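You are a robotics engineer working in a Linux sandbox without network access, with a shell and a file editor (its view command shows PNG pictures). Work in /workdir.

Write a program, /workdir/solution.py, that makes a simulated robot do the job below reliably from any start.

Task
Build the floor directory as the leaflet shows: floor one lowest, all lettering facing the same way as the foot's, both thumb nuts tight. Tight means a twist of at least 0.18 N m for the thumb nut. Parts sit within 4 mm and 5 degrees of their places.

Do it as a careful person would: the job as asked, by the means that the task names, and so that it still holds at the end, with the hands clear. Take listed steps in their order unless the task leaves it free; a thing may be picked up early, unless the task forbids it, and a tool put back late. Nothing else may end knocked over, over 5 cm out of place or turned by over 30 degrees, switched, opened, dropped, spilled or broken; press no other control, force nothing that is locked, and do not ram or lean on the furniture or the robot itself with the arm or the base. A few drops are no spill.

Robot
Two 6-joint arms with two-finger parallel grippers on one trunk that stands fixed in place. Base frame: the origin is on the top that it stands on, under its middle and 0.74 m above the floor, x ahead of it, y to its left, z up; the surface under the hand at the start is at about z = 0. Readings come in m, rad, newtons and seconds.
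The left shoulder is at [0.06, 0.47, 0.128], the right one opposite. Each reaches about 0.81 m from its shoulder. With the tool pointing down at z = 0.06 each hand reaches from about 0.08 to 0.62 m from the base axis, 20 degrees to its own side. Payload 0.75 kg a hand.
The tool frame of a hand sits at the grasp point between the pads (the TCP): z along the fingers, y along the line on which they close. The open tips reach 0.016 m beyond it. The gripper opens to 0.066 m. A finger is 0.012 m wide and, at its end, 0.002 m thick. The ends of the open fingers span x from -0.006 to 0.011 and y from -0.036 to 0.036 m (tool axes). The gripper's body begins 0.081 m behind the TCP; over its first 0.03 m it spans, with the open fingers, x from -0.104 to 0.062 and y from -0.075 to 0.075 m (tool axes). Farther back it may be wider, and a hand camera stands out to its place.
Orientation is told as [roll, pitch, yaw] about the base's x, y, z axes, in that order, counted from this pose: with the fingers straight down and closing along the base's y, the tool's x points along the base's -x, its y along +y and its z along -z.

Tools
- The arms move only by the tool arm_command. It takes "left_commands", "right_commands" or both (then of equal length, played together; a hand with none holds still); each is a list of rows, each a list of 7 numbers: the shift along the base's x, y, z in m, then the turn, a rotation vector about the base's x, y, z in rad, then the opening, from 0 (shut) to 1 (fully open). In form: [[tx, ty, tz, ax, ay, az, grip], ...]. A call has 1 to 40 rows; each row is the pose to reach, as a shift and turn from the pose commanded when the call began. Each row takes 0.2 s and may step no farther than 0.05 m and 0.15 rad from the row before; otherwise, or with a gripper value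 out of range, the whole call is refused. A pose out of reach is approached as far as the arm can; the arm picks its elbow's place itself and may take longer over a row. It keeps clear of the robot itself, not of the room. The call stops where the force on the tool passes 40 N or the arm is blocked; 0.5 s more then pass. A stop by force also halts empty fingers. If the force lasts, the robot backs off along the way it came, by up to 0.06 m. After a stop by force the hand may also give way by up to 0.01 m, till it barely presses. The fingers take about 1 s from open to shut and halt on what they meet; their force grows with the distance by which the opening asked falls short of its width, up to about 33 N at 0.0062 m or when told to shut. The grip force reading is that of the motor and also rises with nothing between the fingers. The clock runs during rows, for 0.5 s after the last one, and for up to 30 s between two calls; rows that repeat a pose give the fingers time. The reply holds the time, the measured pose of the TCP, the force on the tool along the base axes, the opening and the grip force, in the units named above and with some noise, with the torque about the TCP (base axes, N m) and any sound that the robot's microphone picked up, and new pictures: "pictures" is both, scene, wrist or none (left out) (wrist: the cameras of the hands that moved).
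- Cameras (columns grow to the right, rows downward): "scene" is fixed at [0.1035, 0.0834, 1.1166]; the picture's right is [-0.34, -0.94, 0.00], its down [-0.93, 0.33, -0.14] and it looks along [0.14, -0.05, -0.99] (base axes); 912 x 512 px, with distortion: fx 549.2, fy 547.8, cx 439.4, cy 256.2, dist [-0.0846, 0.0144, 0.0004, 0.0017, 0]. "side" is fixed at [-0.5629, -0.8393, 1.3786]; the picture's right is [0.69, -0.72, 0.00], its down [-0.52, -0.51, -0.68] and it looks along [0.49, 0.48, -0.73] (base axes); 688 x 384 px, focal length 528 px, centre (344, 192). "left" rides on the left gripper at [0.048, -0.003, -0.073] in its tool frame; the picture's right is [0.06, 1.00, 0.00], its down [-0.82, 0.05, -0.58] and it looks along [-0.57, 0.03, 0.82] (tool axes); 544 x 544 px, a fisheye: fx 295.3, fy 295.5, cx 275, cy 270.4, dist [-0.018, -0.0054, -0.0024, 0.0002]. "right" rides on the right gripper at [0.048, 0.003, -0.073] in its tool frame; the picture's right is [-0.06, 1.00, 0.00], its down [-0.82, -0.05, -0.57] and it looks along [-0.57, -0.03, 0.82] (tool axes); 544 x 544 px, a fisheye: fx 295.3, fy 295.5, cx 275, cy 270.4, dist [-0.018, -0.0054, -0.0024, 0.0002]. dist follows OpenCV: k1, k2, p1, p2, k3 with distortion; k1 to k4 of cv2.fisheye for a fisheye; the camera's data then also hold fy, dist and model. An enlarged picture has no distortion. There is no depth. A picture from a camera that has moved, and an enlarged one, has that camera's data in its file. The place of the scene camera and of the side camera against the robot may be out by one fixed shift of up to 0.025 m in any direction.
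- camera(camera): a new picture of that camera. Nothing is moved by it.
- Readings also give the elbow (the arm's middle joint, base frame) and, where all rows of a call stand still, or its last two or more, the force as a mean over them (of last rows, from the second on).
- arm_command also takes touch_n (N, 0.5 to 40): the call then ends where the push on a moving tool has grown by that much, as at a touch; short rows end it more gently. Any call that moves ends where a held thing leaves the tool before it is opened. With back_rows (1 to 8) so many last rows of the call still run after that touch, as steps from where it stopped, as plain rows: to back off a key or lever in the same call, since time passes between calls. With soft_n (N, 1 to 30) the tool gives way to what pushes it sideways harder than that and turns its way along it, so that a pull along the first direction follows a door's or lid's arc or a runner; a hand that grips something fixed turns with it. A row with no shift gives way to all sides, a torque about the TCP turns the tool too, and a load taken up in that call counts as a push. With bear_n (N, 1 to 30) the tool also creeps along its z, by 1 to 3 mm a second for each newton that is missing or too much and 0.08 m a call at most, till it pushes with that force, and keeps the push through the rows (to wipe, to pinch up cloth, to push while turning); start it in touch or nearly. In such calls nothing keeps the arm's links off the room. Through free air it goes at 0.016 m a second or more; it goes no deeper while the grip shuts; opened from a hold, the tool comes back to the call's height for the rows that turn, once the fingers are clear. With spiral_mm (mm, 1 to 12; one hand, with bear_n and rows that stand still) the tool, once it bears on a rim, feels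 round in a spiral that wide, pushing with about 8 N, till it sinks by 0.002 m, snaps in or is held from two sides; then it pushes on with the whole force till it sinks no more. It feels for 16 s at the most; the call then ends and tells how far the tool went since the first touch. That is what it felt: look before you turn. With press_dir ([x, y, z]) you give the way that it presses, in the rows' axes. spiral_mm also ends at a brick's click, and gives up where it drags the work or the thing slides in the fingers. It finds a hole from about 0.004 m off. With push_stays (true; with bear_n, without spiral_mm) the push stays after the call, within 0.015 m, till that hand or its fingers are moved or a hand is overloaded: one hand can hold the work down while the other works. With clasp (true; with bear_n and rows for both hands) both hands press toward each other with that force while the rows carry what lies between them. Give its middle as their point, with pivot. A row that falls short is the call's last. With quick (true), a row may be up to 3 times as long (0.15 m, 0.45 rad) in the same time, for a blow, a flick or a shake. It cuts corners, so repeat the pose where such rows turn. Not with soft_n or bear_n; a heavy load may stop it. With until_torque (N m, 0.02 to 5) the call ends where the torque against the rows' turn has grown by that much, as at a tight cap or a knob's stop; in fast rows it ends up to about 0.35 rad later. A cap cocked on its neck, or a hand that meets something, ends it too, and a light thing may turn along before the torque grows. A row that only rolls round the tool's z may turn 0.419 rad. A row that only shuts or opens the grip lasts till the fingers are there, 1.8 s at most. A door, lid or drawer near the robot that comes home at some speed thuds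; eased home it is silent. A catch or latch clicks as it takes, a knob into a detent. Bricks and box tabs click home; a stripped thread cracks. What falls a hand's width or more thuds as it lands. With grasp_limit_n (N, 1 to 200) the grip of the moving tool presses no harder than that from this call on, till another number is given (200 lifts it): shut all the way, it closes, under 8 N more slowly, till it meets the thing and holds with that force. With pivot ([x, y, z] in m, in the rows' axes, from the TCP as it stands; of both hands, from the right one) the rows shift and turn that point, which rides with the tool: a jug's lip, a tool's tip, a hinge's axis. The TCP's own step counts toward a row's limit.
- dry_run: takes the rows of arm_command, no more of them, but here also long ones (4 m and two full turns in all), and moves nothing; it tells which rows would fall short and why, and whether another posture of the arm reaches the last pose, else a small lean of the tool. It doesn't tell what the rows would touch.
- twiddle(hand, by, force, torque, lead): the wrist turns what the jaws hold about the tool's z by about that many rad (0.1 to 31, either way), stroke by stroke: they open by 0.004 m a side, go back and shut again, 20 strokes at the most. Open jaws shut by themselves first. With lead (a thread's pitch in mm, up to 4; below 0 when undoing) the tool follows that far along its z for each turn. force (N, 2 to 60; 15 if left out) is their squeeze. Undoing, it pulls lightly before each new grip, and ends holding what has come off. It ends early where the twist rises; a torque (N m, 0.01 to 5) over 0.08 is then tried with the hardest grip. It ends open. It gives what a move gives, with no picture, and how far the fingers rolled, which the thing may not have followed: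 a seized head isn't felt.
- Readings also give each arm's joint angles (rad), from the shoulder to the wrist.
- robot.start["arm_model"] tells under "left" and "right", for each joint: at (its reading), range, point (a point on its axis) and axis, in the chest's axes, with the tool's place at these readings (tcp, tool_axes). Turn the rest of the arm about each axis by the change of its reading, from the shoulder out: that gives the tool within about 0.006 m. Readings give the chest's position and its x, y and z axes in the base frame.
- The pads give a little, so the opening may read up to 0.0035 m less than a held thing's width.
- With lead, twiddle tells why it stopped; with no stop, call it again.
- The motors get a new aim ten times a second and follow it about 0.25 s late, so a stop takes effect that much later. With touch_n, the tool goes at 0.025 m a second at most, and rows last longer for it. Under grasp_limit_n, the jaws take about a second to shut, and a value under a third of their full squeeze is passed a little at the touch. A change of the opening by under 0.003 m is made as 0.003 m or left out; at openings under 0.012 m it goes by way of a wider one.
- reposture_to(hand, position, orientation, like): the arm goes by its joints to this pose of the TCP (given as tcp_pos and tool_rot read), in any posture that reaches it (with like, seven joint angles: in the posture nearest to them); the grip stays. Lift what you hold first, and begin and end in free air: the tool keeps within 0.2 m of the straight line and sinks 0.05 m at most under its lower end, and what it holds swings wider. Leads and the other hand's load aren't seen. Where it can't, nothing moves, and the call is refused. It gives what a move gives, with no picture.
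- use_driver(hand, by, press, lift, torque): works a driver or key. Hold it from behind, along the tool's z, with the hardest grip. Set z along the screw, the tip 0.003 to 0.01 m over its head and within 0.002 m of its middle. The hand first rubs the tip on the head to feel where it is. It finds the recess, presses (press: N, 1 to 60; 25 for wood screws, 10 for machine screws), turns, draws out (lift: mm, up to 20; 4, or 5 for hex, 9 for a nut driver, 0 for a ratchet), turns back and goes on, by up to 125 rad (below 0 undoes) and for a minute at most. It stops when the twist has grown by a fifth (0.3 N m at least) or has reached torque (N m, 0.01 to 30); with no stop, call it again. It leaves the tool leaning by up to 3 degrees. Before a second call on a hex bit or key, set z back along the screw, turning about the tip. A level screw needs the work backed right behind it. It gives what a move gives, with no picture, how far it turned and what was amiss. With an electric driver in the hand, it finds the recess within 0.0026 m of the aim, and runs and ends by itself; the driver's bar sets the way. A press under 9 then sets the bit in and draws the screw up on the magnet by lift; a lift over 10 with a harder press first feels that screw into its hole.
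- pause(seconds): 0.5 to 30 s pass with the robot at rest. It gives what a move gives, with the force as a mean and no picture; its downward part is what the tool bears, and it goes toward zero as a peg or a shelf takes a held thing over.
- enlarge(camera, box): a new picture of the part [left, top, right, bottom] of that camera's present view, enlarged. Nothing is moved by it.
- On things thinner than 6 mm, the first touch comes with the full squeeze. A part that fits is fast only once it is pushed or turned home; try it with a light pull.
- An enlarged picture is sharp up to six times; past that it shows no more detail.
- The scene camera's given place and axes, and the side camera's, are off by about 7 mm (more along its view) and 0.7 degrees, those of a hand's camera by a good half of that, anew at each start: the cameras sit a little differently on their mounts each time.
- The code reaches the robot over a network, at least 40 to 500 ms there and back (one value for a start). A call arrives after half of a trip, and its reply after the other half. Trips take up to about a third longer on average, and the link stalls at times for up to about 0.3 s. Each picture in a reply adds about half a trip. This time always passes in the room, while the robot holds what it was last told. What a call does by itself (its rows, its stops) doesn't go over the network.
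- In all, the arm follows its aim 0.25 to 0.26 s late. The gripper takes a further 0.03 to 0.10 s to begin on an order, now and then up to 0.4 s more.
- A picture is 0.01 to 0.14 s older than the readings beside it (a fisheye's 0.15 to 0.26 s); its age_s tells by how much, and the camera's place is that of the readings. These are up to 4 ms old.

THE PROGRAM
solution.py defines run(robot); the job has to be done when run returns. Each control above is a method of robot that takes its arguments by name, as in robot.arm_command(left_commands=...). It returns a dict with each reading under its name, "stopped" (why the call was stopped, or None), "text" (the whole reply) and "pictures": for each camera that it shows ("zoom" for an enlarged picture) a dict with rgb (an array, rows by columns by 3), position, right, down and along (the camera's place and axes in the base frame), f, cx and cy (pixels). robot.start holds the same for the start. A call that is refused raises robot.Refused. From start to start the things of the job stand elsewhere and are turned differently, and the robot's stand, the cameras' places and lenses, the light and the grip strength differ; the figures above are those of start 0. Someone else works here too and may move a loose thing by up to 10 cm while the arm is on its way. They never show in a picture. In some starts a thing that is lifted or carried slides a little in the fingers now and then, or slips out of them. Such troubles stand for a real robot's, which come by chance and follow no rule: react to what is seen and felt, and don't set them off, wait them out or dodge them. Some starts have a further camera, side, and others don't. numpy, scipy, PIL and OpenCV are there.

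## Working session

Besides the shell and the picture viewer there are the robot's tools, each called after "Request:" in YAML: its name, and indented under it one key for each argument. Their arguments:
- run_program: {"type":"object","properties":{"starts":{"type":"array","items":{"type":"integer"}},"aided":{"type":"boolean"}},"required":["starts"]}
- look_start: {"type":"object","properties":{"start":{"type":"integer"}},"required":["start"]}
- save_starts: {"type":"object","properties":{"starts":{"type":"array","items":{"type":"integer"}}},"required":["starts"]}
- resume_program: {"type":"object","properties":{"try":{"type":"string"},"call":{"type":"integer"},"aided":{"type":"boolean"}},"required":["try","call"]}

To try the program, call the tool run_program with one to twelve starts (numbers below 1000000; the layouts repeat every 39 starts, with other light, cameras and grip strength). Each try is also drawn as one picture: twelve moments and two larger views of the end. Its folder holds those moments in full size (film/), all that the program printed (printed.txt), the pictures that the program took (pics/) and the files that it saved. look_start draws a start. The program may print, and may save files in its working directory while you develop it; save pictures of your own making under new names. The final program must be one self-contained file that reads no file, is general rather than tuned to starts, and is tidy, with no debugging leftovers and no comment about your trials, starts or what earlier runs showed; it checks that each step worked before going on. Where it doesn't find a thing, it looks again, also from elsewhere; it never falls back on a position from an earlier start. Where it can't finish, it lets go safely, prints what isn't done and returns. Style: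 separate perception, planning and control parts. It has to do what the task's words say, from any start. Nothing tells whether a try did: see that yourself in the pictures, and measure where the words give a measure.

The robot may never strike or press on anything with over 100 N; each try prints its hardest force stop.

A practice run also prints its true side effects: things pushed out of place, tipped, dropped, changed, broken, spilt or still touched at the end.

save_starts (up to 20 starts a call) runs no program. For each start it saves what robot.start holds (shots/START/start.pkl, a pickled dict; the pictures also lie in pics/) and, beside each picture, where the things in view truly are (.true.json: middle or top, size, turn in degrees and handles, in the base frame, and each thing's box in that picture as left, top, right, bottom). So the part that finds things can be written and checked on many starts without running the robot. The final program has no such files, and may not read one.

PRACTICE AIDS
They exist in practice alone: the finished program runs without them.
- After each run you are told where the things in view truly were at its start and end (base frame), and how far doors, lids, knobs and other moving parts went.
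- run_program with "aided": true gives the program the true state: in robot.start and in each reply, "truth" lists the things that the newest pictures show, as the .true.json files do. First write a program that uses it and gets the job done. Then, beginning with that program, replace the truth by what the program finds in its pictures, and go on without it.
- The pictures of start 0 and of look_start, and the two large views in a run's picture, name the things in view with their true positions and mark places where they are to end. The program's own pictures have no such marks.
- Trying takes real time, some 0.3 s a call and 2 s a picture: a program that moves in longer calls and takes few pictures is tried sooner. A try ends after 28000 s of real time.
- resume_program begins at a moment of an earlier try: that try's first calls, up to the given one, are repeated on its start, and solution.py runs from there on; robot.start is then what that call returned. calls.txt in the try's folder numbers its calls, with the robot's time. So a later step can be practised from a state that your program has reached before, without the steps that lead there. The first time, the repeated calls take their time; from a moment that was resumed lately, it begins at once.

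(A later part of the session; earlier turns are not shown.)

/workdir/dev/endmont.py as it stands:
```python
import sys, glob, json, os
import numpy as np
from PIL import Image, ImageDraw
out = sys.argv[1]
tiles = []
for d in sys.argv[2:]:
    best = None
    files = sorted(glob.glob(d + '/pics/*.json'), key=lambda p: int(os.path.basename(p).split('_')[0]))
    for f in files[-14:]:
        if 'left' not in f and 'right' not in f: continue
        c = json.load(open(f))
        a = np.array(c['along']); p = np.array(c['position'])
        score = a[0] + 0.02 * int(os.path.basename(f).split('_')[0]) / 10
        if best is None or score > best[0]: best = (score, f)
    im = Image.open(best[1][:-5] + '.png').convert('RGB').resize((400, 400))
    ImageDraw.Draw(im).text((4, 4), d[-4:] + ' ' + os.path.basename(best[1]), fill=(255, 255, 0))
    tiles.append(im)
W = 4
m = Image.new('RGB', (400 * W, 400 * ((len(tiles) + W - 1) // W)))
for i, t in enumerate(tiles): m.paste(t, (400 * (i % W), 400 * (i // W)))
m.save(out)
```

Request:
run_program:
  starts: [4037,4038,4039]

```text
start 4037: the program ran to its end; ended at 1568 s after 867 calls; force stops 0; side effects: none; picture: runs/042_start4037/film.png
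truly, at the start (base frame, m): grooved post middle [0.285, -0.332, 0.123], turned 158.0 degrees; grooved post middle [0.258, -0.397, 0.123], turned -112.0 degrees; top rail middle [0.499, -0.38, 0.01], turned 136.0 degrees; floor slat middle [0.277, 0.23, 0.019], turned -100.0 degrees; floor slat middle [0.188, 0.246, 0.019], turned -100.0 degrees; floor slat middle [0.336, 0.219, 0.019], turned -100.0 degrees; floor slat middle [0.218, 0.241, 0.019], turned -100.0 degrees; floor slat middle [0.159, 0.252, 0.019], turned -100.0 degrees; floor slat middle [0.306, 0.225, 0.019], turned -100.0 degrees; floor slat middle [0.247, 0.235, 0.019], turned -100.0 degrees; welcome plate middle [0.365, 0.214, 0.029], turned -100.0 degrees; thumb nut middle [0.21, -0.161, 0.009], turned 81.0 degrees; thumb nut middle [0.212, -0.243, 0.009], turned -96.0 degrees; sign foot middle [0.33, -0.07, 0.018], turned -90.0 degrees; slat holder middle [0.262, 0.233, 0.007], turned -100.0 degrees; post holder middle [0.272, -0.365, 0.015], turned -112.0 degrees
truly, at the end (base frame, m): grooved post middle [0.33, -0.178, 0.125], turned 89.0 degrees; grooved post middle [0.33, 0.038, 0.125], turned -91.0 degrees; top rail middle [0.329, -0.07, 0.229], turned 90.0 degrees; floor slat middle [0.33, -0.069, 0.049], turned -90.0 degrees; floor slat middle [0.33, -0.07, 0.075], turned -90.0 degrees; floor slat middle [0.33, -0.069, 0.101], turned -90.0 degrees; floor slat middle [0.33, -0.069, 0.127], turned -90.0 degrees; floor slat middle [0.33, -0.07, 0.153], turned -90.0 degrees; floor slat middle [0.33, -0.071, 0.179], turned -90.0 degrees; floor slat middle [0.33, -0.071, 0.205], turned -90.0 degrees; welcome plate middle [0.329, -0.07, 0.252], turned -90.0 degrees; thumb nut middle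 [0.33, -0.178, 0.238], turned 115.0 degrees; thumb nut middle [0.33, 0.038, 0.238], turned -101.0 degrees; post holder middle [0.272, -0.365, 0.015], turned -112.0 degrees
The floor directory is built, and both thumb nuts are tight.

start 4038: the program ran to its end; ended at 1297 s after 842 calls; force stops 0; side effects: none; picture: runs/042_start4038/film.png
truly, at the start (base frame, m): grooved post middle [0.164, -0.092, 0.123], turned -157.0 degrees; grooved post middle [0.191, -0.156, 0.123], turned -67.0 degrees; top rail middle [0.444, -0.278, 0.01], turned -95.0 degrees; floor slat middle [0.315, 0.37, 0.019], turned -92.0 degrees; floor slat middle [0.225, 0.374, 0.019], turned -92.0 degrees; floor slat middle [0.375, 0.368, 0.019], turned -92.0 degrees; floor slat middle [0.255, 0.372, 0.019], turned -92.0 degrees; floor slat middle [0.195, 0.375, 0.019], turned -92.0 degrees; floor slat middle [0.345, 0.369, 0.019], turned -92.0 degrees; floor slat middle [0.285, 0.371, 0.019], turned -92.0 degrees; welcome plate middle [0.405, 0.367, 0.029], turned -92.0 degrees; thumb nut middle [0.357, -0.279, 0.009], turned 126.0 degrees; thumb nut middle [0.131, -0.27, 0.009], turned 86.0 degrees; slat holder middle [0.3, 0.371, 0.007], turned -92.0 degrees; sign foot middle [0.33, 0.03, 0.018], turned -90.0 degrees
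truly, at the end (base frame, m): grooved post middle [0.33, -0.078, 0.125], turned 90.0 degrees; grooved post middle [0.33, 0.138, 0.125], turned -91.0 degrees; top rail middle [0.329, 0.03, 0.229], turned 90.0 degrees; floor slat middle [0.33, 0.03, 0.049], turned -90.0 degrees; floor slat middle [0.33, 0.03, 0.075], turned -90.0 degrees; floor slat middle [0.33, 0.03, 0.101], turned -90.0 degrees; floor slat middle [0.33, 0.03, 0.127], turned -90.0 degrees; floor slat middle [0.33, 0.029, 0.153], turned -90.0 degrees; floor slat middle [0.33, 0.03, 0.179], turned -90.0 degrees; floor slat middle [0.33, 0.029, 0.205], turned -90.0 degrees; welcome plate middle [0.33, 0.031, 0.252], turned -90.0 degrees; thumb nut middle [0.33, -0.078, 0.238], turned 9.0 degrees; thumb nut middle [0.33, 0.138, 0.238], turned 31.0 degrees; slat holder middle [0.296, 0.371, 0.007], turned -92.0 degrees
The floor directory is built, and both thumb nuts are tight.

start 4039: the program ran to its end; ended at 1770 s after 925 calls; force stops 0; side effects: none; picture: runs/042_start4039/film.png
truly, at the start (base frame, m): grooved post middle [0.311, -0.322, 0.123], turned 151.0 degrees; grooved post middle [0.278, -0.383, 0.123], turned -119.0 degrees; top rail middle [0.532, -0.335, 0.01], turned 123.0 degrees; floor slat middle [0.305, 0.268, 0.019], turned -72.0 degrees; floor slat middle [0.22, 0.24, 0.019], turned -72.0 degrees; floor slat middle [0.362, 0.287, 0.019], turned -72.0 degrees; floor slat middle [0.248, 0.25, 0.019], turned -72.0 degrees; floor slat middle [0.191, 0.231, 0.019], turned -72.0 degrees; floor slat middle [0.334, 0.277, 0.019], turned -72.0 degrees; floor slat middle [0.277, 0.259, 0.019], turned -72.0 degrees; welcome plate middle [0.391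, 0.296, 0.029], turned -72.0 degrees; thumb nut middle [0.253, -0.239, 0.009], turned 89.0 degrees; thumb nut middle [0.419, -0.067, 0.009], turned 10.0 degrees; sign foot middle [0.33, -0.07, 0.018], turned -90.0 degrees; slat holder middle [0.291, 0.264, 0.007], turned -72.0 degrees; leaflet middle [0.601, 0.029, 0.133], turned -85.0 degrees
truly, at the end (base frame, m): grooved post middle [0.33, -0.178, 0.125], turned 88.0 degrees; grooved post middle [0.33, 0.038, 0.125], turned -91.0 degrees; top rail middle [0.33, -0.07, 0.229], turned -90.0 degrees; floor slat middle [0.33, -0.07, 0.049], turned -90.0 degrees; floor slat middle [0.33, -0.07, 0.075], turned -90.0 degrees; floor slat middle [0.33, -0.07, 0.101], turned -90.0 degrees; floor slat middle [0.33, -0.07, 0.127], turned -90.0 degrees; floor slat middle [0.33, -0.07, 0.153], turned -90.0 degrees; floor slat middle [0.33, -0.07, 0.179], turned -90.0 degrees; floor slat middle [0.33, -0.07, 0.205], turned -90.0 degrees; welcome plate middle [0.33, -0.07, 0.252], turned -90.0 degrees; thumb nut middle [0.33, 0.038, 0.238], turned 1.0 degrees; thumb nut middle [0.33, -0.178, 0.238], turned 129.0 degrees; post holder middle [0.294, -0.352, 0.015], turned -119.0 degrees; slat holder middle [0.286, 0.262, 0.007], turned -71.0 degrees
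Trying the step 'orange' again: the orange is not where it should be.
The floor directory is built, and both thumb nuts are tight.
```

```bash
cd /workdir && grep -n -i "open(\|pickle\|truth\|imwrite\|\.save(\|debug\|TODO\|trial\|earlier run\|np\.load" solution.py | head; grep -n "^import\|^from" solution.py; grep -n "print(" solution.py; grep -n -i "TIGHT" solution.py | head -30
```

```text
416:        """For trial moves of x: each point's best edge, as its support (0 to 1) and its offset."""
8:import collections
9:import contextlib
10:import functools
11:import itertools
13:import cv2
14:import numpy as np
15:from scipy.optimize import linear_sum_assignment
16:from scipy.spatial import ConvexHull
17:from scipy.spatial.transform import Rotation
2974:                print(f"Trying the step '{name}' again: {error}.")
3099:        print("The floor directory is built, and both thumb nuts are tight.")
3101:        print(f"Stopped: {error}. Not done: " + ", ".join(name for name, _ in job.steps() if name not in job.done))
1561:        """The hardship of holding the tool at all these poses; infinite if one is out of reach or too tight."""
1565:        tightest = np.inf
1567:            tightest = min(tightest, self.clearance(q))
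1568:            if tightest < least:
1570:        return max(strain(q) for q in postures) + (0.012 / (tightest + 0.002)) ** 2
1574:    """A way through joint space that keeps a margin, which shrinks near ends that lie in tight places."""
2275:        self.widths, self.views, self.homes, self.tight, self.shunned = {}, {}, {}, set(), []
2802:    GRIP, OPEN, TIGHT, ROLLS = np.array([0.0008, 0, 0.012]), 0.038, 0.29, np.linspace(-2.5, 2.5, 21)
2827:        stand askew to the stud, so the strokes that tighten it keep to the rolls at which they close level."""
2828:        axis, idle, resisted, wanted = self.arm.tool.pose[:3, 2], [], False, self.TIGHT
2844:            if firm and self.tighten(np.clip(np.median(idle or [0.1]), 0.08, 0.15), wanted, last + 0.2):
2845:                self.crew.tight.add(self.thing)
2850:        raise Trouble(f"the {self.thing.name} does not get tight")
2884:    def tighten(self, friction, wanted, last):
2897:class NutTightener(NutFitter):
3027:            return NutMating(world, thing, [int(np.sign(thing.local[0, 3]))]), NutTightener
3054:        if (thing.parent is not self.world.thing("foot") or thing.shape is NUT and thing not in crew.tight
3061:        play in their sockets and tight nuts hold them at any lean, so the frame may need setting upright."""
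3099:        print("The floor directory is built, and both thumb nuts are tight.")
```

```bash
cd /workdir && sed -n 2798,2905p solution.py; python3 dev/endmont.py v/end042.png runs/042_start40*; cmp solution.py runs/042_start4039/solution.py && cmp solution.py runs/038_start4001/solution.py && echo identical
```

```text
class NutFitter(Fitter):
    """Slips a nut over its stud, and screws it down with strokes of the wrist until the twist has risen."""

    GRIP, OPEN, TIGHT, ROLLS = np.array([0.0008, 0, 0.012]), 0.038, 0.29, np.linspace(-2.5, 2.5, 21)
    PLAY, ENDS, TOLERANCE = spread((1, 1, 0.3), 0.3), [np.zeros(3)], (0.004, 0.004, 0.003)

    def outlook(self):
        return boxes([self.seat[:3, 3] + 0.018 * EZ], (0.006, 0.006, 0.012)), 0.17, dipping(15)

    def targets(self):
        return [self.world.thing("rail"), self.mating.post(self.variant)]

    def postures(self):
        return [np.r_[self.arm.limb.joints[:5], roll] for roll in self.ROLLS[::2]]

    def attempt(self):
        tip, mouth = STUD_TIP - POST_LENGTH - RAIL_THICKNESS, self.ENDS
        self.hover(raised(self.seat, tip + 0.006), mouth)
        self.pin_down(mouth, 0.0007)
        self.hover(raised(self.seat, tip + 0.002), mouth, 0.0006, 0.0015)
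        return self.press(raised(self.seat, THREAD_LENGTH)) < 0.004

    def release(self):
        self.thing.attach(self.foot, self.mating.entered(self.variant), self.PLAY)
        self.screw_down()

    def screw_down(self):
        """Long strokes with a light grip run the nut down. A firm grip would tip the frame wherever the fingers
        stand askew to the stud, so the strokes that tighten it keep to the rolls at which they close level."""
        axis, idle, resisted, wanted = self.arm.tool.pose[:3, 2], [], False, self.TIGHT
        long, level = self.stroke_ends(1.0), self.stroke_ends(0.09)
        for _ in range(40):
            firm = resisted or self.height() < 0.0002
            first, last = level if firm else long
            roll = first + (self.arm.limb.joints[5] - first + 0.3) % (np.pi / 4) - 0.3
            self.take_hold(roll, axis, FIRM_GRIP if firm else LIGHT_GRIP)
            start, resisted = self.arm.limb.joints[5], False
            brisk = 0 if firm else np.clip(self.height() / THREAD_PITCH * 2 * np.pi - 5, 0, last - start)
            try:
                self.arm.roll(brisk, 0.3, until_torque=0.15)
                self.arm.roll(last - start - brisk, 0.08, until_torque=0.1)
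                resisted = self.arm.twist() > 0.2
                idle += [] if resisted else [self.arm.twist()]
            except Stopped:
                resisted = True
            if firm and self.tighten(np.clip(np.median(idle or [0.1]), 0.08, 0.15), wanted, last + 0.2):
                self.crew.tight.add(self.thing)
                return self.crew.let_go(self.hand, 2 * NUT_RADIUS, self.mating.retreat(self.arm.tool.pose))
            wanted = max(wanted - 0.02 * (firm and resisted), 0.22)
            resisted = resisted and (not firm or self.height() < 0.001)
            self.thing.local = raised(self.thing.local, -THREAD_PITCH * (self.arm.limb.joints[5] - start) / (2 * np.pi))
        raise Trouble(f"the {self.thing.name} does not get tight")

    def height(self):
        return self.thing.local[2, 3] - self.world.thing("rail").local[2, 3] - RAIL_THICKNESS

    def stroke_ends(self, slant):
        """The longest range of the wrist's roll in which the hand touches nothing and closes with little slant."""
        room, q = Room(self.world, self.hand, self.OPEN, self.mating.built()), self.arm.limb.joints
        blocked = [roll for roll in self.ROLLS if room.clearance(np.r_[q[:5], roll]) < 0.002]
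        rolls = np.arange(max([roll + 0.25 for roll in blocked if roll < q[5]], default=self.ROLLS[0]),
                          min([roll - 0.25 for roll in blocked if roll > q[5]], default=self.ROLLS[-1]), 0.05)
        level = [abs(tool_at(self.hand, np.r_[q[:5], roll])[2, 1]) < slant for roll in rolls]
        runs = [[roll for roll, _ in run] for fit, run in itertools.groupby(zip(rolls, level), lambda item: item[1]) if fit]
        longest = max(runs, key=len, default=[q[5]])
        return min(longest[0], longest[-1] - 0.8), longest[-1]

    def take_hold(self, roll, axis, force):
        """Open, draw back, roll the wrist back, centre the fingers on the nut and shut them."""
        arm = self.arm
        arm.grip(self.OPEN)
        arm.regain_aim()
        ahead = apply(inverse(arm.tool.pose) @ self.thing.pose, 0.0105 * EZ)[2]
        arm.line(backed(arm.tool.pose, np.clip(0.026 - ahead, 0, 0.016)), rest=0)
        arm.roll(roll - arm.limb.joints[5], 0.4)
        self.foot.loosen(spread((1, 1, 0), (0, 0, 0.3)))
        self.thing.loosen(spread((0.5, 0.5, 0.1), 0.2))
        self.measure()
        rotation = turn(np.cross(arm.tool.pose[:3, 2], axis)) @ arm.tool.pose[:3, :3]
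        tool = frame(rotation, apply(self.thing.pose, 0.0105 * EZ) - rotation @ self.GRIP)
        arm.settle(tool, [self.GRIP], 0.0009, 0.0013, tries=6)
        arm.grip(0, force)
        if arm.limb.gap < 0.02:
            raise Lost(self.thing)

    def tighten(self, friction, wanted, last):
        """Small turns until the twist is there. It dips while the fingers slip to the next flats."""
        twists = []
        while self.arm.limb.joints[5] < last and self.arm.limb.gap > 0.02:
            self.arm.roll(0.035, 0.035)
            twists.append(self.arm.twist() - friction)
            if len(twists) > 1 and min(twists[-2:]) > wanted:
                return True
            if len(twists) > 9 and max(twists[-10:]) < 0.09:
                break
        return False


class NutTightener(NutFitter):
    """Screws down a nut that already sits on its stud."""

    def fetch(self):
        hand, grasp, variant = self.mating.easiest()
        self.crew.go(hand, self.mating.tools(variant, grasp)[-1], self.OPEN)
        self.crew.arms[hand].line(backed(self.crew.arms[hand].tool.pose, -0.008))
        return hand, variant

identical
```

View /workdir/v/end042.png

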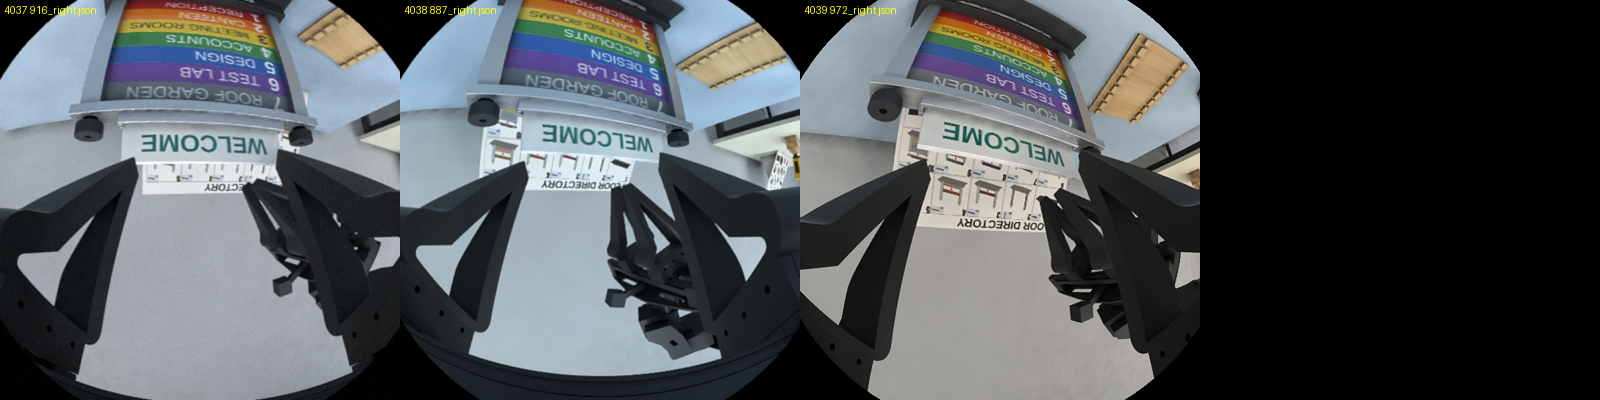

